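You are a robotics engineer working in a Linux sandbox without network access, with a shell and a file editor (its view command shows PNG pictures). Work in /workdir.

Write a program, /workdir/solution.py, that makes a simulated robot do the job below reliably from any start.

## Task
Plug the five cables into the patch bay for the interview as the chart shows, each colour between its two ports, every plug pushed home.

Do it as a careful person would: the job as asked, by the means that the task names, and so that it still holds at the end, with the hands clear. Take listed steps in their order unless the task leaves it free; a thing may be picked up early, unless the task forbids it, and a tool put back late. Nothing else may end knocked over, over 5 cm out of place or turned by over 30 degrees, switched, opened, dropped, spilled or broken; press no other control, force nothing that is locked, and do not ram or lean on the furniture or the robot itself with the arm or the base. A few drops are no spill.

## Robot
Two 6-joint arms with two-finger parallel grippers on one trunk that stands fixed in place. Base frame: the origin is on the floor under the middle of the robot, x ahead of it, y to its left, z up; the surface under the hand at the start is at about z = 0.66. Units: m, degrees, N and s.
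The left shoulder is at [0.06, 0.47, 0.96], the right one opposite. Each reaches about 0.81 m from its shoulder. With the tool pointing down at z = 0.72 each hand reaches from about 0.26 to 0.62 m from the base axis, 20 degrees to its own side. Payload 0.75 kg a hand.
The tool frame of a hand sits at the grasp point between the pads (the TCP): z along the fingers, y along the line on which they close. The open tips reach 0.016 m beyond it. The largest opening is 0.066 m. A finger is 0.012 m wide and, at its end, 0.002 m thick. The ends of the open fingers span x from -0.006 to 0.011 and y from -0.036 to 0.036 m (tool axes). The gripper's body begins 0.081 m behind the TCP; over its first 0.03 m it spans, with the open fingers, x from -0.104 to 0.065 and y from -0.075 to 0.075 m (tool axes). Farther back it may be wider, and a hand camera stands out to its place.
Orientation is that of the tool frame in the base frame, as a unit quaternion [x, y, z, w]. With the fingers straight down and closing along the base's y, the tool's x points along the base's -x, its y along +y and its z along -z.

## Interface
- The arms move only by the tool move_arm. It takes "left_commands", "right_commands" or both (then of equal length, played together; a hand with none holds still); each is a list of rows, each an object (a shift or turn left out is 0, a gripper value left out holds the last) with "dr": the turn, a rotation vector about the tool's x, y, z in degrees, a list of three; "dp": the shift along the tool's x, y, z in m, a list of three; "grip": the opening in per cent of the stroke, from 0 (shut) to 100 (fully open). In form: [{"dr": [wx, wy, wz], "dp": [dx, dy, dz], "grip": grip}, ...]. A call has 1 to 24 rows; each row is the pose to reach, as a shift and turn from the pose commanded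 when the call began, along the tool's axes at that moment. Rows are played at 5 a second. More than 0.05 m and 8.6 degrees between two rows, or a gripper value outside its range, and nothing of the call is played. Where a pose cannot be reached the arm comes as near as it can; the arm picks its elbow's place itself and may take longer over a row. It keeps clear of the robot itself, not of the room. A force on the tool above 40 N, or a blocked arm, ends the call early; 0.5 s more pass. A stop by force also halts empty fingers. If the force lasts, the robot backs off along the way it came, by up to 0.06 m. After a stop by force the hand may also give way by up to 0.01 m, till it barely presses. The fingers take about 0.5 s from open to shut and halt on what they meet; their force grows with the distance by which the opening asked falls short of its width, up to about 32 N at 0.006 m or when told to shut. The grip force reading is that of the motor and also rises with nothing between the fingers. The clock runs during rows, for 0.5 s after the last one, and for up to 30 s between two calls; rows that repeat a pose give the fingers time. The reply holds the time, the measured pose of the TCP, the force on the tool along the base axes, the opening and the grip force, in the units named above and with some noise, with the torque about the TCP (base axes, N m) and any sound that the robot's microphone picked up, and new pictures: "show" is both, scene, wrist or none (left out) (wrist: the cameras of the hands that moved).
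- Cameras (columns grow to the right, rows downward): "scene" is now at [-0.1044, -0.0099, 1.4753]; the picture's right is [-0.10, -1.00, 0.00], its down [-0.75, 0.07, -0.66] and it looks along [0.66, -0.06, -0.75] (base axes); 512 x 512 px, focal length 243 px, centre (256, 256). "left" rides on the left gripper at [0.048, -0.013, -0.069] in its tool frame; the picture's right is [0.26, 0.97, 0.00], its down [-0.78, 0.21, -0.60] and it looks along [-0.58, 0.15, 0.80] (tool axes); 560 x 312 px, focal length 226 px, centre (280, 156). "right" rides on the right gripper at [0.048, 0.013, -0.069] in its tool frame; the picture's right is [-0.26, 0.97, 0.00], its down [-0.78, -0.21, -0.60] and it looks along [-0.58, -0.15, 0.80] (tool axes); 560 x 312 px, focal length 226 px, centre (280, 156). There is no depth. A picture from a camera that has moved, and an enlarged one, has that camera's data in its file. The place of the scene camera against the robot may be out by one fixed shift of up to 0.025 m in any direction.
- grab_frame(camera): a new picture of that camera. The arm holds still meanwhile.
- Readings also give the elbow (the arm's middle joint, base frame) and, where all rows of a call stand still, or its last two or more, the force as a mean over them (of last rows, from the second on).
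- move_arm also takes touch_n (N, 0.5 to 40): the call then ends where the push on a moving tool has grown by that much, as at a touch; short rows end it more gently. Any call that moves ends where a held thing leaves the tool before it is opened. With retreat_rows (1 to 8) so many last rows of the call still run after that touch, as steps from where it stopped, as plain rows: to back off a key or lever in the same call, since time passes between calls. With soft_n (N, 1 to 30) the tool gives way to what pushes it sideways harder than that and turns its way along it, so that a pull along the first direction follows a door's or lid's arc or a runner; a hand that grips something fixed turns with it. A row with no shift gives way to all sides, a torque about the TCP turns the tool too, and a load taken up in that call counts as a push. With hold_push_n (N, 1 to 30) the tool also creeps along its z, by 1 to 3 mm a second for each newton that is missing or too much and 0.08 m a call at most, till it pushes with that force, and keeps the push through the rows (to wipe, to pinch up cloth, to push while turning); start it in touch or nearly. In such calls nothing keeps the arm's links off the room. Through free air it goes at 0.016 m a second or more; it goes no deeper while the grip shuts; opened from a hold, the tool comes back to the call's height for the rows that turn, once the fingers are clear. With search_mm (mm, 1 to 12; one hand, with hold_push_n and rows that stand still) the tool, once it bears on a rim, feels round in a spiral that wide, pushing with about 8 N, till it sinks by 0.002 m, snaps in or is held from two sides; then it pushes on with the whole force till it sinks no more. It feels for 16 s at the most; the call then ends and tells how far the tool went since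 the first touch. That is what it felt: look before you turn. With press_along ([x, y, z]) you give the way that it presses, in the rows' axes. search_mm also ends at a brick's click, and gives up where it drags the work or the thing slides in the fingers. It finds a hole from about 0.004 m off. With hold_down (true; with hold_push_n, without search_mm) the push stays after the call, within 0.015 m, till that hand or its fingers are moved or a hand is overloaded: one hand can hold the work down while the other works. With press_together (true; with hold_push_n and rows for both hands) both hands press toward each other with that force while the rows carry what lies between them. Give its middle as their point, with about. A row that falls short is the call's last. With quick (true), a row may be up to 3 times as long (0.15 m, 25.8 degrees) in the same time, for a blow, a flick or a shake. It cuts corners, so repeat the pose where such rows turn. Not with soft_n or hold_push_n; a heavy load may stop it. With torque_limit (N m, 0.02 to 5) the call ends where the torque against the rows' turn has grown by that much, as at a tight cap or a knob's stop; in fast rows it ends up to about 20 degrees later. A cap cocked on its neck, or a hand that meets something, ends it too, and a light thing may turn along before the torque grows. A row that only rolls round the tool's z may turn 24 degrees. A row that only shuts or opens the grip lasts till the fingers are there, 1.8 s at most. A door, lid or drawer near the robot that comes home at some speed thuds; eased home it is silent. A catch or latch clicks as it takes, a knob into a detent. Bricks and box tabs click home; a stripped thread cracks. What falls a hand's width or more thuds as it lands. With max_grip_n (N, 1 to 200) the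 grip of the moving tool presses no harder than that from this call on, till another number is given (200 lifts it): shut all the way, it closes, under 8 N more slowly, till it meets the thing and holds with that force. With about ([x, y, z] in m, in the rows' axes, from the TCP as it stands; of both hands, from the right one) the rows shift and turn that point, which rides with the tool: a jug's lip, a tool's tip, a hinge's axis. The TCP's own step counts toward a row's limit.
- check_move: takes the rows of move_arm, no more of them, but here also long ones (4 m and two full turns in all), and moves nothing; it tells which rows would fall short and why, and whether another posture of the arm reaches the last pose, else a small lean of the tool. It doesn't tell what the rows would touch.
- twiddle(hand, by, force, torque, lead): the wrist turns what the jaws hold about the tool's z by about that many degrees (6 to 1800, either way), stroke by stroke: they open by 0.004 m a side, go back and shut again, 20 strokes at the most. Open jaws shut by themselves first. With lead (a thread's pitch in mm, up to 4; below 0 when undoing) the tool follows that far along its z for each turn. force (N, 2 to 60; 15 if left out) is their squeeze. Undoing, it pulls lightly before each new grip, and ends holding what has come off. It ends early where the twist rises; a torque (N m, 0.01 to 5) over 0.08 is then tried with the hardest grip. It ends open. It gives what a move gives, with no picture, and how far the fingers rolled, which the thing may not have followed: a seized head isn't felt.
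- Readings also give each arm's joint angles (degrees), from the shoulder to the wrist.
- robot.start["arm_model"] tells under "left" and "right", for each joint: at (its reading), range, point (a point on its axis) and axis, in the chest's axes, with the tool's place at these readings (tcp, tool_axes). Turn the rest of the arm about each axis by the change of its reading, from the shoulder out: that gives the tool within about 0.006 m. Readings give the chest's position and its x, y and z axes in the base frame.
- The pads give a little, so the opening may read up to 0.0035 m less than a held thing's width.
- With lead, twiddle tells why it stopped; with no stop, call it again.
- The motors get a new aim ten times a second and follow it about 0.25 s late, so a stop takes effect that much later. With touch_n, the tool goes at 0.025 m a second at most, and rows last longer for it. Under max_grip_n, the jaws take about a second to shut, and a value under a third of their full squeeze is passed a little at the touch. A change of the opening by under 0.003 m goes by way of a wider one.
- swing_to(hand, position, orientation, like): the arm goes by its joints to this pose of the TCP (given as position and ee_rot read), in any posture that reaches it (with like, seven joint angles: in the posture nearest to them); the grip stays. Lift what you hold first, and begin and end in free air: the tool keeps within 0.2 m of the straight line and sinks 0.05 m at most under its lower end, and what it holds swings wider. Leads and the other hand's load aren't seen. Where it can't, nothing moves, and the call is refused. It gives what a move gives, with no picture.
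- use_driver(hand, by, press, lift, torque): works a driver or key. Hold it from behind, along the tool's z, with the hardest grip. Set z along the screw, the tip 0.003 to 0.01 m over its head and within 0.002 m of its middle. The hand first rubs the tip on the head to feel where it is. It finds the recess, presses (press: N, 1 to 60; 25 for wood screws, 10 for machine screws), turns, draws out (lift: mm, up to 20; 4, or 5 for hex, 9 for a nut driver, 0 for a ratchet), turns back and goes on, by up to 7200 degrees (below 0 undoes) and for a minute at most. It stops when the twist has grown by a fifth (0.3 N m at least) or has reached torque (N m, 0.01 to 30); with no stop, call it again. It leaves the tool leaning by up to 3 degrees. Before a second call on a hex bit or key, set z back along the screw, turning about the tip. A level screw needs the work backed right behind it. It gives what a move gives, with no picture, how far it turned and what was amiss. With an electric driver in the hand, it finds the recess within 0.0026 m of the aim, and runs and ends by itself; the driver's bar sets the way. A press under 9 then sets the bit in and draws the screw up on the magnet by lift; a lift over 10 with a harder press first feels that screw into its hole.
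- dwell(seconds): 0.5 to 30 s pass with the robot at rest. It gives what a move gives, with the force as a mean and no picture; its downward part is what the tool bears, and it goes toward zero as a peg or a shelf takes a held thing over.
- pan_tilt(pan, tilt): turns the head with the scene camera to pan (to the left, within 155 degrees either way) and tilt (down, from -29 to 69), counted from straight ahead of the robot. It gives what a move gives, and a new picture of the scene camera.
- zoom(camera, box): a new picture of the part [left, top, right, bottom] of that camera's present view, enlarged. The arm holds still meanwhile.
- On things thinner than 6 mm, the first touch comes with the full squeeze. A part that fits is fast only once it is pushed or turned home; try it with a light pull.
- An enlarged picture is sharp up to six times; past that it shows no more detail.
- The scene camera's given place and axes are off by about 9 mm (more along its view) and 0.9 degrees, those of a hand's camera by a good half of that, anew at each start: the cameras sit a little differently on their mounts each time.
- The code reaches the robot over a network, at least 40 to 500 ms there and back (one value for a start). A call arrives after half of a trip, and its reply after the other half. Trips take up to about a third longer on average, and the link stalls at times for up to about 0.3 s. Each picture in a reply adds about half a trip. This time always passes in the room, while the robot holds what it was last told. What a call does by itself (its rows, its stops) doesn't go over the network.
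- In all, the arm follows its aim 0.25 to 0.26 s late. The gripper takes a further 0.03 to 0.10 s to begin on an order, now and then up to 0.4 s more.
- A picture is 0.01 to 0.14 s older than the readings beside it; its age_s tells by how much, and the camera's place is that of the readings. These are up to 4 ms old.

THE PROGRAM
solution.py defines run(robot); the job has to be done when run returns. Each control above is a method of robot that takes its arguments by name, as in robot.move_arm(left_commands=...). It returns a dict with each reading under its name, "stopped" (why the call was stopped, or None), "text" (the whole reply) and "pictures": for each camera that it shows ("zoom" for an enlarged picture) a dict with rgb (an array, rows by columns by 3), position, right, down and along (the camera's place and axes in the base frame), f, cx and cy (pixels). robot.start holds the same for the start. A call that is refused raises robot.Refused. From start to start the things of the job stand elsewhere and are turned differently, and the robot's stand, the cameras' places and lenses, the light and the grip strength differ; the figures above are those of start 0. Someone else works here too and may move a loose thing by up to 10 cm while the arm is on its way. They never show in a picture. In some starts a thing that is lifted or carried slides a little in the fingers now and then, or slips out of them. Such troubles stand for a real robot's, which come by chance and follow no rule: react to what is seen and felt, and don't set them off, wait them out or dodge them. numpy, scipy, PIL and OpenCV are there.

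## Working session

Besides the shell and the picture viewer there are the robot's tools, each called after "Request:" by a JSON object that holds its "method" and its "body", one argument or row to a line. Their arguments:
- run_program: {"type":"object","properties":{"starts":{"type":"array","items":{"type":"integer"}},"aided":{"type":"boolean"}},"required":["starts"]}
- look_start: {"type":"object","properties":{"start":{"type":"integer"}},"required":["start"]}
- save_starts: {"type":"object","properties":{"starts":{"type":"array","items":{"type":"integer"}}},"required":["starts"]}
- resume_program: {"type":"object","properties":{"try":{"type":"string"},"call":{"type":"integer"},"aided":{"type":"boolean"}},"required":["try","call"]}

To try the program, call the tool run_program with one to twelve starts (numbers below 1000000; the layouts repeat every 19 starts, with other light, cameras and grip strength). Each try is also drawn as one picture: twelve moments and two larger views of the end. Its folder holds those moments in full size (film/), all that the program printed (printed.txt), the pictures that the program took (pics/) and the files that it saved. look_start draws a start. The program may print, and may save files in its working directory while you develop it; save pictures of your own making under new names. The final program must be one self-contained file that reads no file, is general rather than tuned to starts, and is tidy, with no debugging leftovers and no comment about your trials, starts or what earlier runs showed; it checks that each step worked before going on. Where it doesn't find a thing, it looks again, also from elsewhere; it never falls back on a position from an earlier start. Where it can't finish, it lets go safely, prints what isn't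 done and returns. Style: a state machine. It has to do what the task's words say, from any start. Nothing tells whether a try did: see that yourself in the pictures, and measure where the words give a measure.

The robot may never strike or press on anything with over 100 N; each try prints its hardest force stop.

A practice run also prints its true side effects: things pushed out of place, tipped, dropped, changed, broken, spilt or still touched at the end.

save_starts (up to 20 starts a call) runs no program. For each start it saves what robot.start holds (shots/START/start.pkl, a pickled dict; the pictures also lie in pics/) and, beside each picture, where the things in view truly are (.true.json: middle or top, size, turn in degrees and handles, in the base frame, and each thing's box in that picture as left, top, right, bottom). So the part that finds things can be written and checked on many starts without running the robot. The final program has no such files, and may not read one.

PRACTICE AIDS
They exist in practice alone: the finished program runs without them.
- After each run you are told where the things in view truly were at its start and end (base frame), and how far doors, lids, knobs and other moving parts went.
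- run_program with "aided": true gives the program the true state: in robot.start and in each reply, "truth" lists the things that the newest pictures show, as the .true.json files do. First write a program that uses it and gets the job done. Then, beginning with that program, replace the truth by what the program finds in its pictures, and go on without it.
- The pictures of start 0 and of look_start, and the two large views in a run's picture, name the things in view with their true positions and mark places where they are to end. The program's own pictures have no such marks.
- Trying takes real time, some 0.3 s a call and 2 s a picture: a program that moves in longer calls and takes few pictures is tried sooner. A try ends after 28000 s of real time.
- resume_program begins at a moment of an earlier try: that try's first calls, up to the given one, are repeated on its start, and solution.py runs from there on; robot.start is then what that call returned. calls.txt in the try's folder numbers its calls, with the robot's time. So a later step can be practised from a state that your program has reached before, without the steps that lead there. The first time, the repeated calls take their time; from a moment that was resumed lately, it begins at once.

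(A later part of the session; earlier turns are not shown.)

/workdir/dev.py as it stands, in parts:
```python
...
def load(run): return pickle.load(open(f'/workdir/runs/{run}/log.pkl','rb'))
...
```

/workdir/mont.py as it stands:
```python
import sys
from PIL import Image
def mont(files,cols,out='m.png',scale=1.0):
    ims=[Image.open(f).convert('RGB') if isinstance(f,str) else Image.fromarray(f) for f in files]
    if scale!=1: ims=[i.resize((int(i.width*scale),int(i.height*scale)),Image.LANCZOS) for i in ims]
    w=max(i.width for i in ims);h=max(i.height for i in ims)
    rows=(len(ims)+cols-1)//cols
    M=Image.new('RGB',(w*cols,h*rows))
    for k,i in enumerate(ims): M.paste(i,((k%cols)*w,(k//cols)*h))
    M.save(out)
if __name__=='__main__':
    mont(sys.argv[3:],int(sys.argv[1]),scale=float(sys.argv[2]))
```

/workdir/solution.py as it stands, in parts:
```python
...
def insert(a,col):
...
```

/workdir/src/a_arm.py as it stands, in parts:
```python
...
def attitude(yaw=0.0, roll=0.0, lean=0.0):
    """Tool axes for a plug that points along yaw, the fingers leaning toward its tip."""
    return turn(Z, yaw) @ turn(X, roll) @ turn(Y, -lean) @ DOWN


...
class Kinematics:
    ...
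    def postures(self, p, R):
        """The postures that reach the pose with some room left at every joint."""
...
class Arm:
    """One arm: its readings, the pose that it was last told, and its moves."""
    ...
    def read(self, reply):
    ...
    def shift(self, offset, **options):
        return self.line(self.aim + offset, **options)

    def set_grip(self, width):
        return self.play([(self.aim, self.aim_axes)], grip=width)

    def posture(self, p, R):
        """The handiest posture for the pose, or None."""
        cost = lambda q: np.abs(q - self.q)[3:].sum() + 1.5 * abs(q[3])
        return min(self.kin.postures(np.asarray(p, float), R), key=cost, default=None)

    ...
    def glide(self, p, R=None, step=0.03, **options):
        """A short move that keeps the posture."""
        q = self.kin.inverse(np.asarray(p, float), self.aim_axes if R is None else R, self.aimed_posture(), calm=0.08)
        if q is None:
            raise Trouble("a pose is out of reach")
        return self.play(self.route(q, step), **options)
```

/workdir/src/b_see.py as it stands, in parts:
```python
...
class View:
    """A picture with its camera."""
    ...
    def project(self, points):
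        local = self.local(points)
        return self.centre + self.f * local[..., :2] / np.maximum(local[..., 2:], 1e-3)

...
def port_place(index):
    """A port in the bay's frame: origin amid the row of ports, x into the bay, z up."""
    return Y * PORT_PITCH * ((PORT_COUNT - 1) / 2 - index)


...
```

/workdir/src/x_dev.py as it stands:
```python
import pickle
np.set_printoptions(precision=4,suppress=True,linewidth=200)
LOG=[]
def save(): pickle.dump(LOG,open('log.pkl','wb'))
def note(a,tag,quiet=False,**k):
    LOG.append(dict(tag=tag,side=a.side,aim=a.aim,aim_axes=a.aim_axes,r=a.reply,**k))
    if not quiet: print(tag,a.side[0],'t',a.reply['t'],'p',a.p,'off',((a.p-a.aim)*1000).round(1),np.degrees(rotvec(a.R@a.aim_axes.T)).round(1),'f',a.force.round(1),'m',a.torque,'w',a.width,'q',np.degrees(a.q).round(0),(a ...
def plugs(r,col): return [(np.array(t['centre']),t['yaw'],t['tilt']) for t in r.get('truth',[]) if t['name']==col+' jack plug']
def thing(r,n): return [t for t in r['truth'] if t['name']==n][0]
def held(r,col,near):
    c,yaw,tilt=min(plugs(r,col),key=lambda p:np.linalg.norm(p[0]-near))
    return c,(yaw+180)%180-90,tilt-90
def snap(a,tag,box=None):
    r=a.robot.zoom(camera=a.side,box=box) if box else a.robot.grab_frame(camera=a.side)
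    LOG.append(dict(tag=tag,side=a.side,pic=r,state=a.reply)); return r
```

View /workdir/m.png

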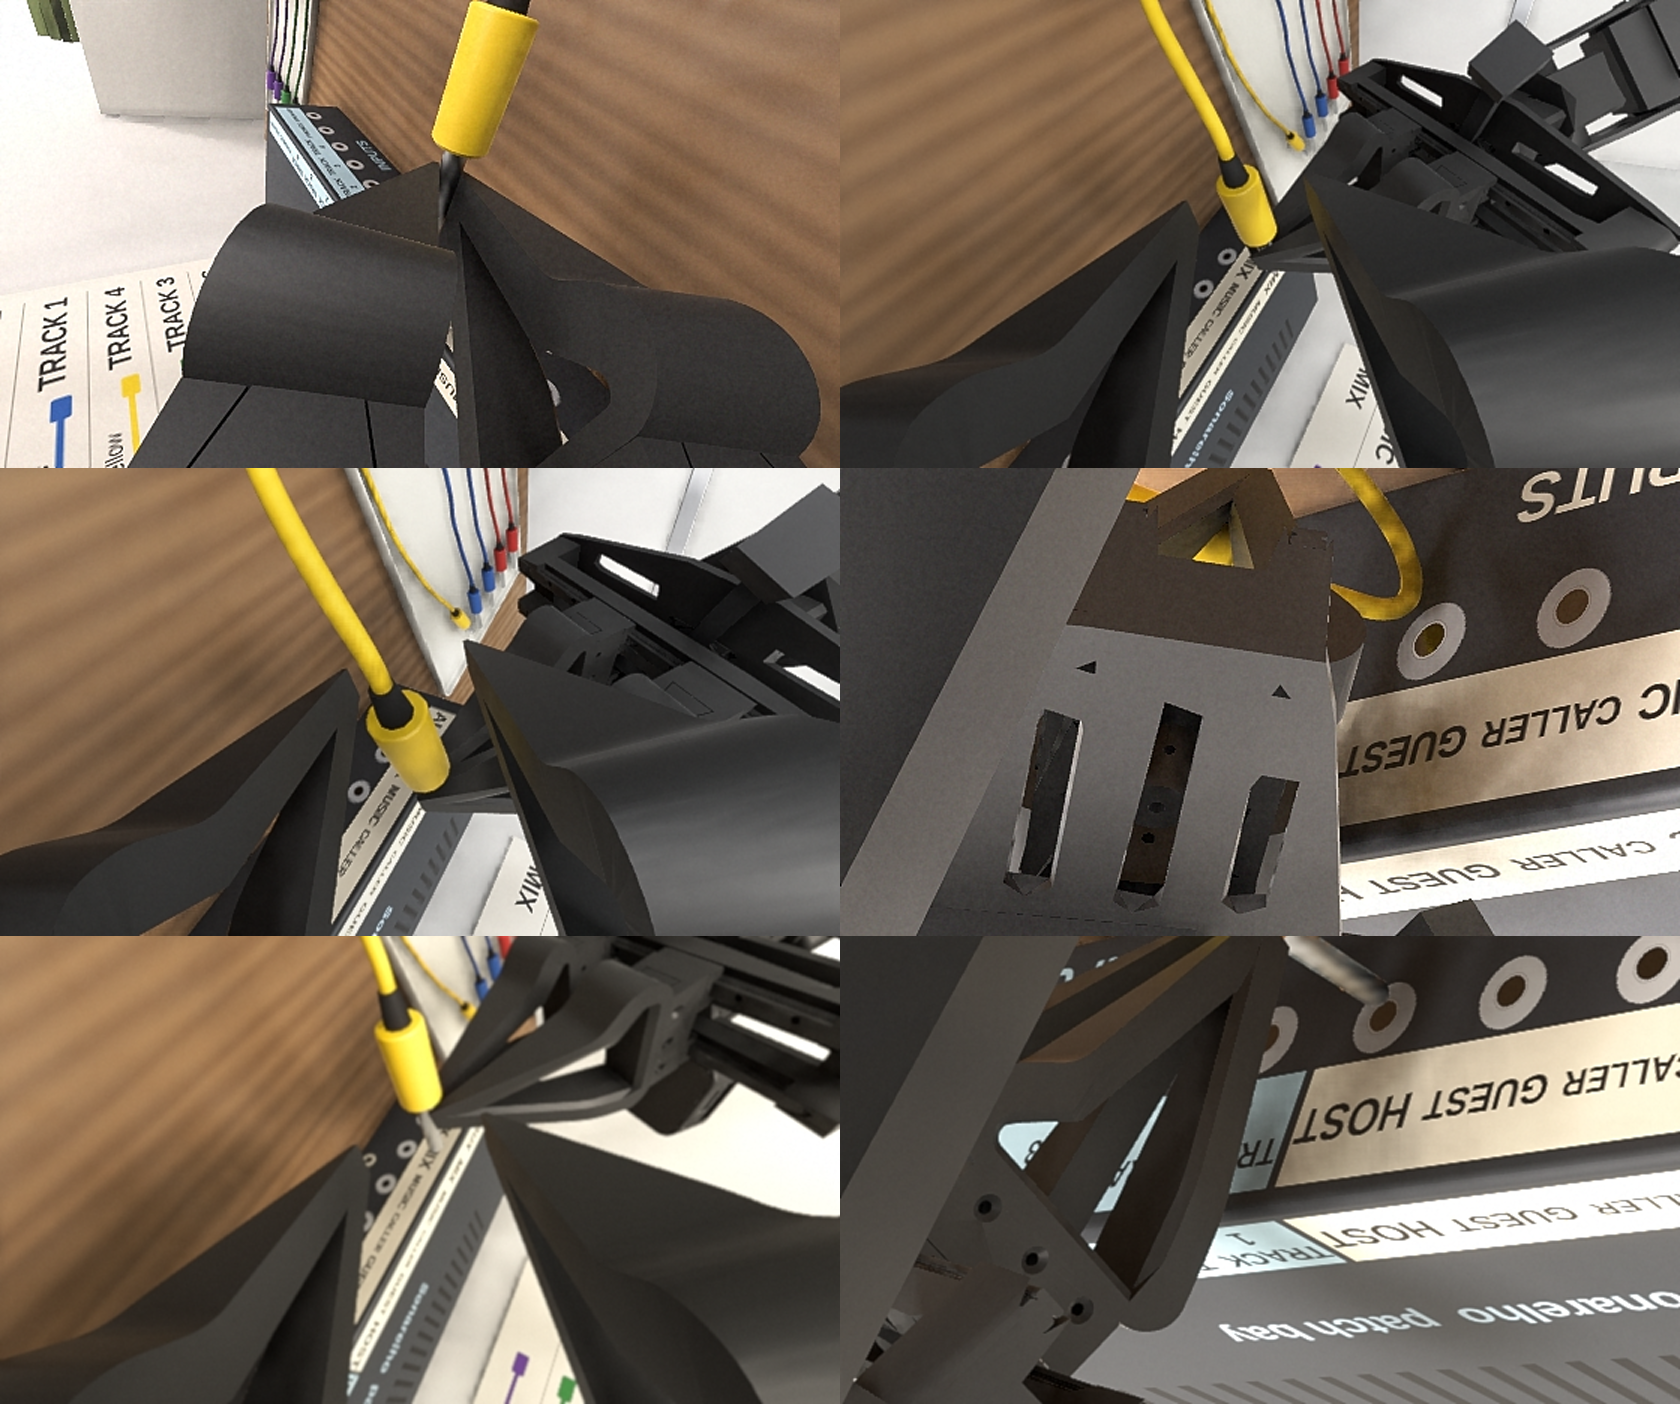

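```bash
cd /workdir/src; cat > e3.py <<'EOF'
def swing(a,p,R,q=None):
    q=a.posture(p,R) if q is None else q
    t=a.reply['t']
    try:
        a.read(a.robot.swing_to(hand=a.side,position=list(map(float,p)),orientation=Rotation.from_matrix(R).as_quat().tolist(),like=np.degrees(np.insert(q,2,0)).tolist()))
    except a.robot.Refused as e:
        print('refused',e); return
    a.aim,a.aim_axes=np.array(p,float),R
    print('want',np.degrees(q).round(0),'dt %.1f'%(a.reply['t']-t)); note(a,'swing')
    a.shift([0,0,0]); note(a,'  still')
def szoom(robot,tag,point,times):
    v=View(robot.start['pictures']['scene']); u=v.project(np.array(point)); h=np.array([256,256])/times; u=np.clip(u,h,512-h)
    LOG.append(dict(tag=tag,pic=robot.zoom(camera='scene',box=[int(x) for x in np.r_[u-h,u+h]])))
def run(robot):
    try: go(robot)
    finally: save(); print('\n'*30+' '*3000)
def go(robot):
    LOG.append(dict(start=robot.start))
    L,R=Arm(robot,'left'),Arm(robot,'right')
    for a in (L,R):
        a.set_grip(0.028); swing(a,[0.42,a.sign*0.47,0.93],attitude(0,0,0)); snap(a,'cal')
    LOG.append(dict(tag='scene',pic=robot.grab_frame(camera='scene')))
    szoom(robot,'left',[0.48,0.28,0.67],3); szoom(robot,'right',[0.48,-0.36,0.67],3); szoom(robot,'bay',[0.5,-0.07,0.7],3.5)
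    ch=[t for t in robot.start['truth'] if 'chart' in t['name']]; print(ch)
    szoom(robot,'chart',ch[0]['centre'],3)
    c,yaw,_=min(plugs(robot.start,'green'),key=lambda p:abs(p[0][1])); a=R
    Rr=attitude(0,0,-36); swing(a,c+[0.035,-0.012,0.06],Rr); snap(a,'top')
    v=View(LOG[-1]['pic']['pictures']['right']); u=v.project(c); h=np.array([280,156])/2; u=np.clip(u,h,[560,312]-h); snap(a,'topz',[int(x) for x in np.r_[u-h,u+h]])
    a.shift([0,0,0.06])
    p=np.array([0.46,-0.46,0.74]); Rr=attitude(0,0,50); qs=a.kin.postures(p,Rr); print([np.degrees(q).round(0) for q in qs])
    swing(a,p,Rr,min(qs,key=lambda q:abs(q[3])))
    bay=np.array(thing(robot.start,'patch bay')['centre']); hole=np.array([bay[0]-0.08,bay[1],0.705])+port_place(8)
    a.set_grip(0.013); swing(a,hole+[-0.08,0,0.12],attitude(0,0,32))
    for d in ([-0.085,0,0.06],[-0.10,0,0.035],[-0.065,0,0.01]):
        a.glide(hole+d,attitude(0,0,32)); snap(a,'raised')
    a.shift([0,0,0.12]); swing(a,[0.42,a.sign*0.47,0.93],attitude(0,0,0))
    a=L; a.set_grip(0.013); hole=np.array([bay[0]-0.08,bay[1],0.705])+port_place(1); Rr=attitude(0,-20,32); swing(a,hole+[-0.08,0,0.12],Rr)
    for d in ([-0.085,0,0.06],[-0.065,0,0.01]):
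        a.glide(hole+d,Rr); snap(a,'raised')
EOF
cat a_arm.py b_see.py x_dev.py e3.py > ../solution.py; python -c "
from PIL import ImageFont,features; import PIL,cv2; print(PIL.__version__,cv2.__version__,features.check('freetype2')); print(ImageFont.load_default(30).getname())"
```

```text
12.3.0 4.12.0 True
('Aileron', 'Regular')
```

Request:
{"method": "run_program", "body": {
  "starts": [1,3,7,9,14,18],
  "aided": true
}}

```text
start 1: the program crashed; ended at 14 s after 12 calls; force stops 0; side effects: none; picture: runs/011_start1/film.png
truly, at the start (base frame, m): red patch cable middle [0.411, 0.369, 0.667]; red jack plug middle [0.557, 0.391, 0.671], turned -89.0 degrees; red jack plug middle [0.557, 0.351, 0.671], turned -89.0 degrees; blue patch cable middle [0.411, 0.292, 0.667]; blue jack plug middle [0.558, 0.313, 0.671], turned -89.0 degrees; blue jack plug middle [0.558, 0.273, 0.671], turned -89.0 degrees; yellow patch cable middle [0.412, 0.214, 0.667]; yellow jack plug middle [0.559, 0.235, 0.671], turned -89.0 degrees; yellow jack plug middle [0.559, 0.195, 0.671], turned -89.0 degrees; green patch cable middle [0.425, -0.454, 0.667]; green jack plug middle [0.572, -0.45, 0.671], turned -96.0 degrees; purple patch cable middle [0.416, -0.531, 0.667]; wide cable tray middle [0.448, 0.292, 0.666], turned -89.0 degrees; patch bay middle [0.565, -0.11, 0.704], turned -90.0 degrees; narrow cable tray middle [0.456, -0.497, 0.666], turned -96.0 degrees
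truly, at the end (base frame, m): red patch cable middle [0.411, 0.369, 0.667]; red jack plug middle [0.557, 0.391, 0.671], turned -89.0 degrees; red jack plug middle [0.557, 0.351, 0.671], turned -89.0 degrees; blue patch cable middle [0.411, 0.292, 0.667]; blue jack plug middle [0.558, 0.313, 0.671], turned -89.0 degrees; blue jack plug middle [0.558, 0.273, 0.671], turned -89.0 degrees; yellow patch cable middle [0.412, 0.214, 0.667]; yellow jack plug middle [0.559, 0.235, 0.671], turned -89.0 degrees; yellow jack plug middle [0.559, 0.195, 0.671], turned -89.0 degrees; green patch cable middle [0.425, -0.454, 0.667]; green jack plug middle [0.572, -0.45, 0.671], turned -96.0 degrees; green jack plug middle [0.568, -0.49, 0.671], turned -96.0 degrees; purple patch cable middle [0.416, -0.531, 0.667]; purple jack plug middle [0.564, -0.527, 0.671], turned -96.0 degrees; narrow cable tray middle [0.456, -0.497, 0.666], turned -96.0 degrees; wide cable tray middle [0.448, 0.292, 0.666], turned -89.0 degrees
                                                                                                                                                                                                                                                                                                                                                                                                                                                                                                                                                                                                                                                                                                                                                                                                                                                                                                                                                                                                                                                                                                                                                                                                                                                                                                                                                                                                                                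                                                                                                                                                                                                                                                                                                                                                                                                                                                                                                                                                                                                                                                                       
Traceback (most recent call last):
  File "solution.py", line 478, in run
    try: go(robot)
         ~~^^^^^^^
  File "solution.py", line 488, in go
    szoom(robot,'chart',ch[0]['centre'],3)
                        ~~^^^
IndexError: list index out of range

start 3: the program crashed; ended at 8 s after 12 calls; force stops 0; side effects: none; picture: runs/011_start3/film.png
truly, at the start (base frame, m): red patch cable middle [0.347, 0.366, 0.667]; red jack plug middle [0.488, 0.41, 0.671], turned -81.0 degrees; red jack plug middle [0.495, 0.37, 0.671], turned -81.0 degrees; blue patch cable middle [0.36, 0.289, 0.667]; blue jack plug middle [0.501, 0.333, 0.671], turned -81.0 degrees; blue jack plug middle [0.508, 0.293, 0.671], turned -81.0 degrees; yellow patch cable middle [0.373, 0.212, 0.667]; yellow jack plug middle [0.514, 0.256, 0.671], turned -81.0 degrees; yellow jack plug middle [0.52, 0.216, 0.671], turned -81.0 degrees; green patch cable middle [0.456, -0.476, 0.667]; green jack plug middle [0.598, -0.434, 0.671], turned -81.0 degrees; green jack plug middle [0.604, -0.474, 0.671], turned -81.0 degrees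; purple patch cable middle [0.468, -0.553, 0.667]; purple jack plug middle [0.609, -0.511, 0.671], turned -81.0 degrees; purple jack plug middle [0.615, -0.551, 0.671], turned -81.0 degrees; patch bay middle [0.565, -0.11, 0.704], turned -90.0 degrees
truly, at the end (base frame, m): red patch cable middle [0.347, 0.366, 0.667]; red jack plug middle [0.488, 0.41, 0.671], turned -81.0 degrees; red jack plug middle [0.495, 0.37, 0.671], turned -81.0 degrees; blue patch cable middle [0.36, 0.289, 0.667]; blue jack plug middle [0.501, 0.333, 0.671], turned -81.0 degrees; blue jack plug middle [0.508, 0.293, 0.671], turned -81.0 degrees; yellow patch cable middle [0.373, 0.212, 0.667]; yellow jack plug middle [0.514, 0.256, 0.671], turned -81.0 degrees; yellow jack plug middle [0.52, 0.216, 0.671], turned -81.0 degrees; green patch cable middle [0.456, -0.476, 0.667]; green jack plug middle [0.598, -0.434, 0.671], turned -81.0 degrees; green jack plug middle [0.604, -0.474, 0.671], turned -81.0 degrees; purple patch cable middle [0.468, -0.553, 0.667]; purple jack plug middle [0.609, -0.511, 0.671], turned -81.0 degrees; purple jack plug middle [0.615, -0.551, 0.671], turned -81.0 degrees; narrow cable tray middle [0.498, -0.509, 0.666], turned -81.0 degrees
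                                                                                                                                                                                                                                                                                                                                                                                                                                                                                                                                                                                                                                                                                                                                                                                                                                                                                                                                                                                                                                                                                                                                                                                                                                                                                                                                                                                                                                                                                                                                                                                                                                                                                                                                                                                                                                                                                                                                                                                                                                                                                                       
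Traceback (most recent call last):
  File "solution.py", line 478, in run
    try: go(robot)
         ~~^^^^^^^
  File "solution.py", line 488, in go
    szoom(robot,'chart',ch[0]['centre'],3)
                        ~~^^^
IndexError: list index out of range

start 7: the program crashed; ended at 8 s after 12 calls; force stops 0; side effects: none; picture: runs/011_start7/film.png
truly, at the start (base frame, m): red patch cable middle [0.33, 0.352, 0.667]; red jack plug middle [0.477, 0.37, 0.671], turned -91.0 degrees; red jack plug middle [0.476, 0.33, 0.671], turned -91.0 degrees; blue patch cable middle [0.33, 0.274, 0.667]; blue jack plug middle [0.476, 0.292, 0.671], turned -91.0 degrees; blue jack plug middle [0.476, 0.252, 0.671], turned -91.0 degrees; yellow patch cable middle [0.329, 0.196, 0.667]; yellow jack plug middle [0.475, 0.214, 0.671], turned -91.0 degrees; yellow jack plug middle [0.475, 0.174, 0.671], turned -91.0 degrees; green patch cable middle [0.322, -0.438, 0.667]; green jack plug middle [0.47, -0.448, 0.671], turned -101.0 degrees; green jack plug middle [0.462, -0.487, 0.671], turned -101.0 degrees; purple patch cable middle [0.307, -0.515, 0.667]; purple jack plug middle [0.454, -0.524, 0.671], turned -101.0 degrees; purple jack plug middle [0.446, -0.564, 0.671], turned -101.0 degrees; patch bay middle [0.515, -0.11, 0.704], turned -90.0 degrees
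truly, at the end (base frame, m): red patch cable middle [0.33, 0.352, 0.667]; red jack plug middle [0.477, 0.37, 0.671], turned -91.0 degrees; red jack plug middle [0.476, 0.33, 0.671], turned -91.0 degrees; blue patch cable middle [0.33, 0.274, 0.667]; blue jack plug middle [0.476, 0.292, 0.671], turned -91.0 degrees; blue jack plug middle [0.476, 0.252, 0.671], turned -91.0 degrees; yellow patch cable middle [0.329, 0.196, 0.667]; yellow jack plug middle [0.475, 0.214, 0.671], turned -91.0 degrees; yellow jack plug middle [0.475, 0.174, 0.671], turned -91.0 degrees; green patch cable middle [0.322, -0.438, 0.667]; green jack plug middle [0.47, -0.448, 0.671], turned -101.0 degrees; green jack plug middle [0.462, -0.487, 0.671], turned -101.0 degrees; purple patch cable middle [0.307, -0.515, 0.667]; purple jack plug middle [0.454, -0.524, 0.671], turned -101.0 degrees; purple jack plug middle [0.446, -0.564, 0.671], turned -101.0 degrees; narrow cable tray middle [0.35, -0.484, 0.666], turned -101.0 degrees
                                                                                                                                                                                                                                                                                                                                                                                                                                                                                                                                                                                                                                                                                                                                                                                                                                                                                                                                                                                                                                                                                                                                                                                                                                                                                                                                                                                                                             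                                                                                                                                                                                                                                                                                                                                                                                                                                                                                                                                                                                                                                                                          
Traceback (most recent call last):
  File "solution.py", line 478, in run
    try: go(robot)
         ~~^^^^^^^
  File "solution.py", line 488, in go
    szoom(robot,'chart',ch[0]['centre'],3)
                        ~~^^^
IndexError: list index out of range

start 9: the program crashed; ended at 8 s after 12 calls; force stops 0; side effects: none; picture: runs/011_start9/film.png
truly, at the start (base frame, m): red patch cable middle [0.315, 0.397, 0.667]; red jack plug middle [0.46, 0.425, 0.671], turned -87.0 degrees; red jack plug middle [0.463, 0.385, 0.671], turned -87.0 degrees; blue patch cable middle [0.32, 0.319, 0.667]; blue jack plug middle [0.465, 0.347, 0.671], turned -87.0 degrees; blue jack plug middle [0.467, 0.307, 0.671], turned -87.0 degrees; yellow patch cable middle [0.324, 0.242, 0.667]; yellow jack plug middle [0.469, 0.269, 0.671], turned -87.0 degrees; yellow jack plug middle [0.471, 0.229, 0.671], turned -87.0 degrees; green patch cable middle [0.336, -0.393, 0.667]; green jack plug middle [0.482, -0.37, 0.671], turned -89.0 degrees; green jack plug middle [0.483, -0.41, 0.671], turned -89.0 degrees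; purple patch cable middle [0.338, -0.471, 0.667]; purple jack plug middle [0.483, -0.448, 0.671], turned -89.0 degrees; purple jack plug middle [0.484, -0.488, 0.671], turned -89.0 degrees; patch bay middle [0.515, -0.06, 0.704], turned -90.0 degrees
truly, at the end (base frame, m): red patch cable middle [0.315, 0.397, 0.667]; red jack plug middle [0.46, 0.425, 0.671], turned -87.0 degrees; red jack plug middle [0.463, 0.385, 0.671], turned -87.0 degrees; blue patch cable middle [0.32, 0.319, 0.667]; blue jack plug middle [0.465, 0.347, 0.671], turned -87.0 degrees; blue jack plug middle [0.467, 0.307, 0.671], turned -87.0 degrees; yellow patch cable middle [0.324, 0.242, 0.667]; yellow jack plug middle [0.469, 0.269, 0.671], turned -87.0 degrees; yellow jack plug middle [0.471, 0.229, 0.671], turned -87.0 degrees; green patch cable middle [0.336, -0.393, 0.667]; green jack plug middle [0.482, -0.37, 0.671], turned -89.0 degrees; green jack plug middle [0.483, -0.41, 0.671], turned -89.0 degrees; purple patch cable middle [0.338, -0.471, 0.667]; purple jack plug middle [0.483, -0.448, 0.671], turned -89.0 degrees; purple jack plug middle [0.484, -0.488, 0.671], turned -89.0 degrees; narrow cable tray middle [0.373, -0.431, 0.666], turned -89.0 degrees
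                                                                                                                                                                                                                                                                                                                                                                                                                                                                                                                                                                                                                                                                                                                                                                                                                                                                                                                                                                                                                                                                                                                                                                                                                                                                                                                                                                                                                                                                                                                                                                                                                                                                                                                                                                                                                                                                                                                                                                                                                                                                                                       
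Traceback (most recent call last):
  File "solution.py", line 478, in run
    try: go(robot)
         ~~^^^^^^^
  File "solution.py", line 488, in go
    szoom(robot,'chart',ch[0]['centre'],3)
                        ~~^^^
IndexError: list index out of range

start 14: the program crashed; ended at 11 s after 12 calls; force stops 0; side effects: none; picture: runs/011_start14/film.png
truly, at the start (base frame, m): red patch cable middle [0.377, 0.398, 0.667]; red jack plug middle [0.525, 0.394, 0.671], turned -99.0 degrees; red jack plug middle [0.518, 0.354, 0.671], turned -99.0 degrees; blue patch cable middle [0.364, 0.321, 0.667]; blue jack plug middle [0.512, 0.317, 0.671], turned -99.0 degrees; blue jack plug middle [0.505, 0.277, 0.671], turned -99.0 degrees; yellow patch cable middle [0.352, 0.244, 0.667]; yellow jack plug middle [0.499, 0.24, 0.671], turned -99.0 degrees; yellow jack plug middle [0.493, 0.2, 0.671], turned -99.0 degrees; green patch cable middle [0.391, -0.462, 0.667]; green jack plug middle [0.535, -0.426, 0.671], turned -84.0 degrees; green jack plug middle [0.539, -0.466, 0.671], turned -84.0 degrees; purple patch cable middle [0.4, -0.539, 0.667]; purple jack plug middle [0.543, -0.504, 0.671], turned -84.0 degrees; purple jack plug middle [0.547, -0.544, 0.671], turned -84.0 degrees; patch bay middle [0.565, -0.11, 0.704], turned -90.0 degrees
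truly, at the end (base frame, m): red patch cable middle [0.377, 0.398, 0.667]; red jack plug middle [0.525, 0.394, 0.671], turned -99.0 degrees; red jack plug middle [0.518, 0.354, 0.671], turned -99.0 degrees; blue patch cable middle [0.364, 0.321, 0.667]; blue jack plug middle [0.512, 0.317, 0.671], turned -99.0 degrees; blue jack plug middle [0.505, 0.277, 0.671], turned -99.0 degrees; yellow patch cable middle [0.352, 0.244, 0.667]; yellow jack plug middle [0.499, 0.24, 0.671], turned -99.0 degrees; yellow jack plug middle [0.493, 0.2, 0.671], turned -99.0 degrees; green patch cable middle [0.391, -0.462, 0.667]; green jack plug middle [0.535, -0.426, 0.671], turned -84.0 degrees; green jack plug middle [0.539, -0.466, 0.671], turned -84.0 degrees; purple patch cable middle [0.4, -0.539, 0.667]; purple jack plug middle [0.543, -0.504, 0.671], turned -84.0 degrees; purple jack plug middle [0.547, -0.544, 0.671], turned -84.0 degrees; narrow cable tray middle [0.432, -0.497, 0.666], turned -84.0 degrees
                                                                                                                                                                                                                                                                                                                                                                                                                                                                                                                                                                                                                                                                                                                                                                                                                                                                                                                                                                                                                                                                                                                                                                                                                                                                                                                                                                                                                                 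                                                                                                                                                                                                                                                                                                                                                                                                                                                                                                                                                                                                                                                                      
Traceback (most recent call last):
  File "solution.py", line 478, in run
    try: go(robot)
         ~~^^^^^^^
  File "solution.py", line 488, in go
    szoom(robot,'chart',ch[0]['centre'],3)
                        ~~^^^
IndexError: list index out of range

start 18: the program crashed; ended at 9 s after 12 calls; force stops 0; side effects: none; picture: runs/011_start18/film.png
truly, at the start (base frame, m): red patch cable middle [0.407, 0.354, 0.667]; red jack plug middle [0.553, 0.371, 0.671], turned -91.0 degrees; red jack plug middle [0.553, 0.331, 0.671], turned -91.0 degrees; blue patch cable middle [0.405, 0.276, 0.667]; blue jack plug middle [0.552, 0.293, 0.671], turned -91.0 degrees; blue jack plug middle [0.551, 0.253, 0.671], turned -91.0 degrees; yellow patch cable middle [0.403, 0.199, 0.667]; yellow jack plug middle [0.55, 0.215, 0.671], turned -91.0 degrees; yellow jack plug middle [0.549, 0.175, 0.671], turned -91.0 degrees; green patch cable middle [0.342, -0.454, 0.667]; green jack plug middle [0.485, -0.416, 0.671], turned -83.0 degrees; green jack plug middle [0.49, -0.456, 0.671], turned -83.0 degrees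; purple patch cable middle [0.352, -0.531, 0.667]; purple jack plug middle [0.494, -0.493, 0.671], turned -83.0 degrees; purple jack plug middle [0.499, -0.533, 0.671], turned -83.0 degrees; patch bay middle [0.515, -0.11, 0.704], turned -90.0 degrees
truly, at the end (base frame, m): red patch cable middle [0.407, 0.354, 0.667]; red jack plug middle [0.553, 0.371, 0.671], turned -91.0 degrees; red jack plug middle [0.553, 0.331, 0.671], turned -91.0 degrees; blue patch cable middle [0.405, 0.276, 0.667]; blue jack plug middle [0.552, 0.293, 0.671], turned -91.0 degrees; blue jack plug middle [0.551, 0.253, 0.671], turned -91.0 degrees; yellow patch cable middle [0.403, 0.199, 0.667]; yellow jack plug middle [0.55, 0.215, 0.671], turned -91.0 degrees; yellow jack plug middle [0.549, 0.175, 0.671], turned -91.0 degrees; green patch cable middle [0.342, -0.454, 0.667]; green jack plug middle [0.485, -0.416, 0.671], turned -83.0 degrees; green jack plug middle [0.49, -0.456, 0.671], turned -83.0 degrees; purple patch cable middle [0.352, -0.531, 0.667]; purple jack plug middle [0.494, -0.493, 0.671], turned -83.0 degrees; purple jack plug middle [0.499, -0.533, 0.671], turned -83.0 degrees; narrow cable tray middle [0.383, -0.488, 0.666], turned -83.0 degrees
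                                                                                                                                                                                                                                                                                                                                                                                                                                                                                                                                                                                                                                                                                                                                                                                                                                                                                                                                                                                                                                                                                                                                                                                                                                                                                                                                                                                                                                                                                                                                                                                                                                                                                                                                                                                                                                                                                                                                                                                                                                                                                                       
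Traceback (most recent call last):
  File "solution.py", line 478, in run
    try: go(robot)
         ~~^^^^^^^
  File "solution.py", line 488, in go
    szoom(robot,'chart',ch[0]['centre'],3)
                        ~~^^^
IndexError: list index out of range
```

```bash
cd /workdir/src; grep -v '^\s*$' ../runs/011_start3/printed.txt | head -6 | cut -c1-220; sed -i "s/^    ch=\[t for t in robot.start.*$/    pass/; s/szoom(robot,'chart',ch\[0\]\['centre'\],3)/szoom(robot,'chart',[0.75,-0.05,0.88],2.5)/" e3.py; cat a_arm.py b_see.py x_dev.py e3.py > ../solution.py
```

```text
want [ -0.   5. 109.  -0.  66.  -0.] dt 1.8
swing l t 2.8 p [0.418  0.4699 0.921 ] off [-2.  -0.1 -9. ] [-0.1  1.5  0. ] f [ 3.5 -0.3  0.1] m [-0.03  0.09  0.  ] w 0.0281 q [  0.   7. 109.   0.  66.  -0.]  []
  still l t 3.5 p [0.4179 0.4699 0.9212] off [-2.1 -0.1 -8.8] [-0.1  1.5  0. ] f [ 3.8 -0.2 -0.5] m [-0.01  0.12  0.02] w 0.0281 q [  0.   6. 109.   0.  66.  -0.]  []
want [ -0.   5. 109.  -0.  66.  -0.] dt 1.6
swing r t 6.3 p [ 0.4186 -0.4695  0.9214] off [-1.4  0.5 -8.6] [-0.1  1.5 -0.1] f [ 3.8  0.4 -0.6] m [-0.03  0.15 -0.04] w 0.0281 q [  0.   7. 109.  -0.  66.   0.]  []
  still r t 7.1 p [ 0.4183 -0.4695  0.9214] off [-1.7  0.5 -8.6] [-0.1  1.5  0. ] f [ 3.6  0.1 -0.2] m [-0.01  0.1  -0.03] w 0.0281 q [  0.   7. 109.  -0.  66.   0.]  []
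```

Request:
{"method": "run_program", "body": {
  "starts": [4,12],
  "aided": true
}}

```text
start 4: the program crashed; ended at 13 s after 13 calls; force stops 0; side effects: none; picture: runs/012_start4/film.png
truly, at the start (base frame, m): red patch cable middle [0.364, 0.375, 0.667]; red jack plug middle [0.506, 0.414, 0.671], turned -83.0 degrees; red jack plug middle [0.511, 0.374, 0.671], turned -83.0 degrees; blue patch cable middle [0.374, 0.298, 0.667]; blue jack plug middle [0.516, 0.336, 0.671], turned -83.0 degrees; blue jack plug middle [0.521, 0.297, 0.671], turned -83.0 degrees; yellow patch cable middle [0.384, 0.22, 0.667]; yellow jack plug middle [0.526, 0.259, 0.671], turned -83.0 degrees; yellow jack plug middle [0.531, 0.219, 0.671], turned -83.0 degrees; green patch cable middle [0.359, -0.431, 0.667]; green jack plug middle [0.505, -0.412, 0.671], turned -90.0 degrees; green jack plug middle [0.505, -0.452, 0.671], turned -90.0 degrees; purple patch cable middle [0.358, -0.509, 0.667]; purple jack plug middle [0.505, -0.49, 0.671], turned -90.0 degrees; purple jack plug middle [0.504, -0.53, 0.671], turned -90.0 degrees; patch bay middle [0.565, -0.11, 0.704], turned -90.0 degrees
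truly, at the end (base frame, m): red patch cable middle [0.364, 0.375, 0.667]; red jack plug middle [0.506, 0.414, 0.671], turned -83.0 degrees; red jack plug middle [0.511, 0.374, 0.671], turned -83.0 degrees; blue patch cable middle [0.374, 0.298, 0.667]; blue jack plug middle [0.516, 0.336, 0.671], turned -83.0 degrees; blue jack plug middle [0.521, 0.297, 0.671], turned -83.0 degrees; yellow patch cable middle [0.384, 0.22, 0.667]; yellow jack plug middle [0.526, 0.259, 0.671], turned -83.0 degrees; yellow jack plug middle [0.531, 0.219, 0.671], turned -83.0 degrees; green patch cable middle [0.359, -0.431, 0.667]; green jack plug middle [0.505, -0.412, 0.671], turned -90.0 degrees; green jack plug middle [0.505, -0.452, 0.671], turned -90.0 degrees; purple patch cable middle [0.358, -0.509, 0.667]; purple jack plug middle [0.505, -0.49, 0.671], turned -90.0 degrees; purple jack plug middle [0.504, -0.53, 0.671], turned -90.0 degrees; narrow cable tray middle [0.395, -0.47, 0.666], turned -90.0 degrees
                                                                                                                                                                                                                                                                                                                                                                                                                                                                                                                                                                                                                                                                                                                                                                                                                                                                                                                                                                                                                                                                                                                                                                                                                                                                                                                                                        
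Traceback (most recent call last):
  File "solution.py", line 478, in run
    try: go(robot)
         ~~^^^^^^^
  File "solution.py", line 490, in go
    Rr=attitude(0,0,-36); swing(a,c+[0.035,-0.012,0.06],Rr); snap(a,'top')
                          ~~~~~^^^^^^^^^^^^^^^^^^^^^^^^^^^^
  File "solution.py", line 468, in swing
    a.read(a.robot.swing_to(hand=a.side,position=list(map(float,p)),orientation=Rotation.from_matrix(R).as_quat().tolist(),like=np.degrees(np.insert(q,2,0)).tolist()))
                                                                                                                                           ~~~~~~~~~^^^^^^^
IndexError: index 2 is out of bounds for axis 0 with size 1

start 12: the program ran to its end; ended at 39 s after 39 calls; force stops 1, the hardest at 45 N; side effects: none; picture: runs/012_start12/film.png
truly, at the start (base frame, m): red patch cable middle [0.335, 0.346, 0.667]; red jack plug middle [0.482, 0.361, 0.671], turned -92.0 degrees; red jack plug middle [0.48, 0.321, 0.671], turned -92.0 degrees; blue patch cable middle [0.332, 0.268, 0.667]; blue jack plug middle [0.479, 0.283, 0.671], turned -92.0 degrees; blue jack plug middle [0.478, 0.243, 0.671], turned -92.0 degrees; yellow patch cable middle [0.329, 0.19, 0.667]; yellow jack plug middle [0.476, 0.205, 0.671], turned -92.0 degrees; yellow jack plug middle [0.475, 0.165, 0.671], turned -92.0 degrees; green patch cable middle [0.323, -0.453, 0.667]; green jack plug middle [0.471, -0.452, 0.671], turned -97.0 degrees; green jack plug middle [0.466, -0.492, 0.671], turned -97.0 degrees; purple patch cable middle [0.313, -0.531, 0.667]; purple jack plug middle [0.461, -0.529, 0.671], turned -97.0 degrees; purple jack plug middle [0.456, -0.569, 0.671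], turned -97.0 degrees; patch bay middle [0.515, -0.11, 0.704], turned -90.0 degrees
truly, at the end (base frame, m): red patch cable middle [0.335, 0.346, 0.667]; blue patch cable middle [0.332, 0.268, 0.667]; blue jack plug middle [0.478, 0.243, 0.671], turned -92.0 degrees; yellow patch cable middle [0.329, 0.19, 0.667]; yellow jack plug middle [0.476, 0.205, 0.671], turned -92.0 degrees; yellow jack plug middle [0.475, 0.165, 0.671], turned -92.0 degrees; green patch cable middle [0.323, -0.453, 0.667]; green jack plug middle [0.471, -0.452, 0.671], turned -97.0 degrees; green jack plug middle [0.466, -0.492, 0.671], turned -97.0 degrees; purple patch cable middle [0.313, -0.531, 0.667]; purple jack plug middle [0.461, -0.529, 0.671], turned -97.0 degrees; purple jack plug middle [0.456, -0.569, 0.671], turned -97.0 degrees; wide cable tray middle [0.368, 0.267, 0.666], turned -92.0 degrees; patch bay middle [0.514, -0.109, 0.704], turned -90.0 degrees; narrow cable tray middle [0.354, -0.497, 0.666], turned -97.0 degrees; paperback book middle [0.428, -0.88, 0.927], turned -88.0 degrees
```

```bash
cd /workdir; grep -v '^\s*$' runs/012_start12/printed.txt | grep -v still | tail -n +5 | cut -c1-260; cat > t4.py <<'EOF'
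from dev import *
L=load('012_start12'); ims=[]
for e in L:
    if 'pic' in e and e['tag'] in('topz','raised'): ims.append(cv2.resize(list(e['pic']['pictures'].values())[0]['rgb'],None,fx=1.5,fy=1.5,interpolation=cv2.INTER_CUBIC))
mont(ims,2)
EOF
python t4.py
```

```text
want [ 1. 65. 52.  0. 99.  1.] dt 3.6
swing r t 11.5 p [ 0.4955 -0.4678  0.8004] off [-10.5  -3.8  69.4] [-0.1 -8.  -0.2] f [-7.9  0.3  4.9] m [-0.01 -1.25 -0.02] w 0.0281 q [ 0. 48. 69.  0. 90.  0.] stopped (right hand): the force on the tool passed its limit at 45 N (the readings are fro []
[array([  2.,  36., 140.,   3., -46.,  -0.])]
want [  2.  36. 140.   3. -46.  -0.] dt 3.6
swing r t 17.7 p [ 0.4545 -0.4607  0.7294] off [ -5.5  -0.7 -10.6] [-0.1  1.7 -0.3] f [ 1.8  0.2 -4. ] m [0.02 0.11 0.01] w 0.0281 q [  2.  38. 140.   3. -45.  -0.]  []
want [ 55.  17. 125. -56.  31. 102.] dt 2.4
swing r t 22.1 p [ 0.3506 -0.2065  0.812 ] off [ -4.4  -6.5 -13. ] [-1.6  1.4 -0.2] f [ 0.1 -0.2 -2.1] m [0.1  0.04 0.  ] w 0.013 q [ 55.  18. 125. -56.  31. 102.]  []
want [  0.   5. 109.  -0.  66.  -0.] dt 2.1
swing r t 31.0 p [ 0.4153 -0.4698  0.9173] off [ -4.7   0.2 -12.7] [-0.2  1.9  0. ] f [ 0.2  0.9 -3.4] m [-0.03 -0.09  0.03] w 0.013 q [  0.   7. 110.  -0.  65.   0.]  []
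want [ 62.  28. 107. -58.  23. 118.] dt 2.4
swing l t 35.4 p [0.3517 0.0581 0.8177] off [-3.3  6.1 -7.3] [ 1.3  0.6 -0.1] f [-2.   2.1  0.8] m [ 0.09 -0.03  0.05] w 0.013 q [ 62.  29. 108. -58.  23. 118.]  []
```

View /workdir/m.png

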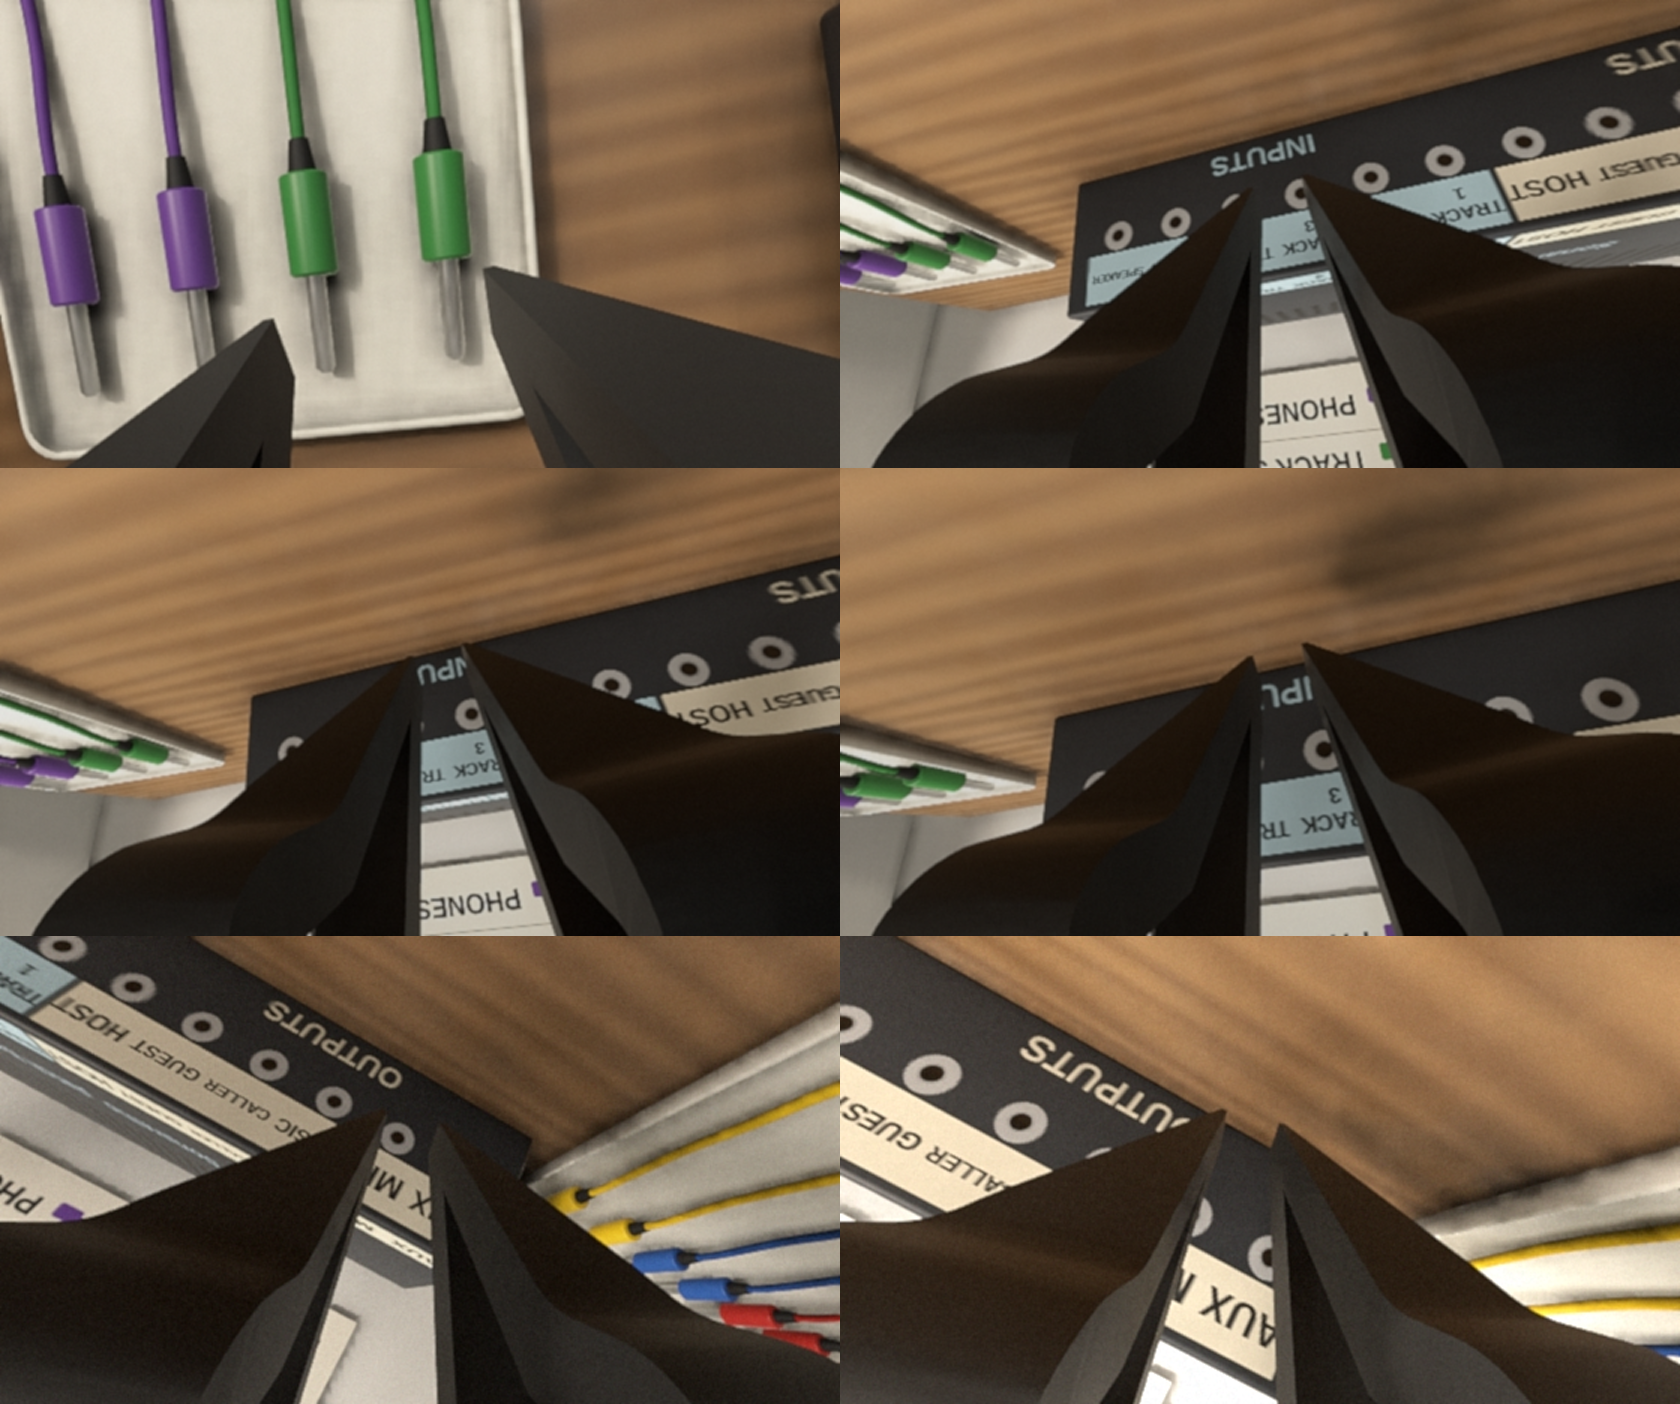

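```bash
cd /workdir; ls runs/012_start12/film; cat > t4.py <<'EOF'
from dev import *
from PIL import Image
L=load('012_start12')
e=[e for e in L if e.get('tag')=='topz'][0]; im=list(e['pic']['pictures'].values())[0]['rgb']
a=cv2.resize(im[70:260,170:330],None,fx=4,fy=4,interpolation=cv2.INTER_CUBIC)
f=sorted(glob.glob('runs/012_start12/film/*'))
b=np.array(Image.open(f[3]).convert('RGB')); print(b.shape,f[3])
c=list([e for e in L if e.get('tag')=='chart'][0]['pic']['pictures'].values())[0]['rgb']
mont([a,cv2.resize(b,(640,640*b.shape[0]//b.shape[1])),c],3)
EOF
python t4.py
```

```text
00_0s.png
01_5s.png
02_5s.png
03_8s.png
04_14s.png
05_20s.png
06_20s.png
07_26s.png
08_31s.png
09_36s.png
10_36s.png
11_39s.png
(400, 640, 3) runs/012_start12/film/03_8s.png
```

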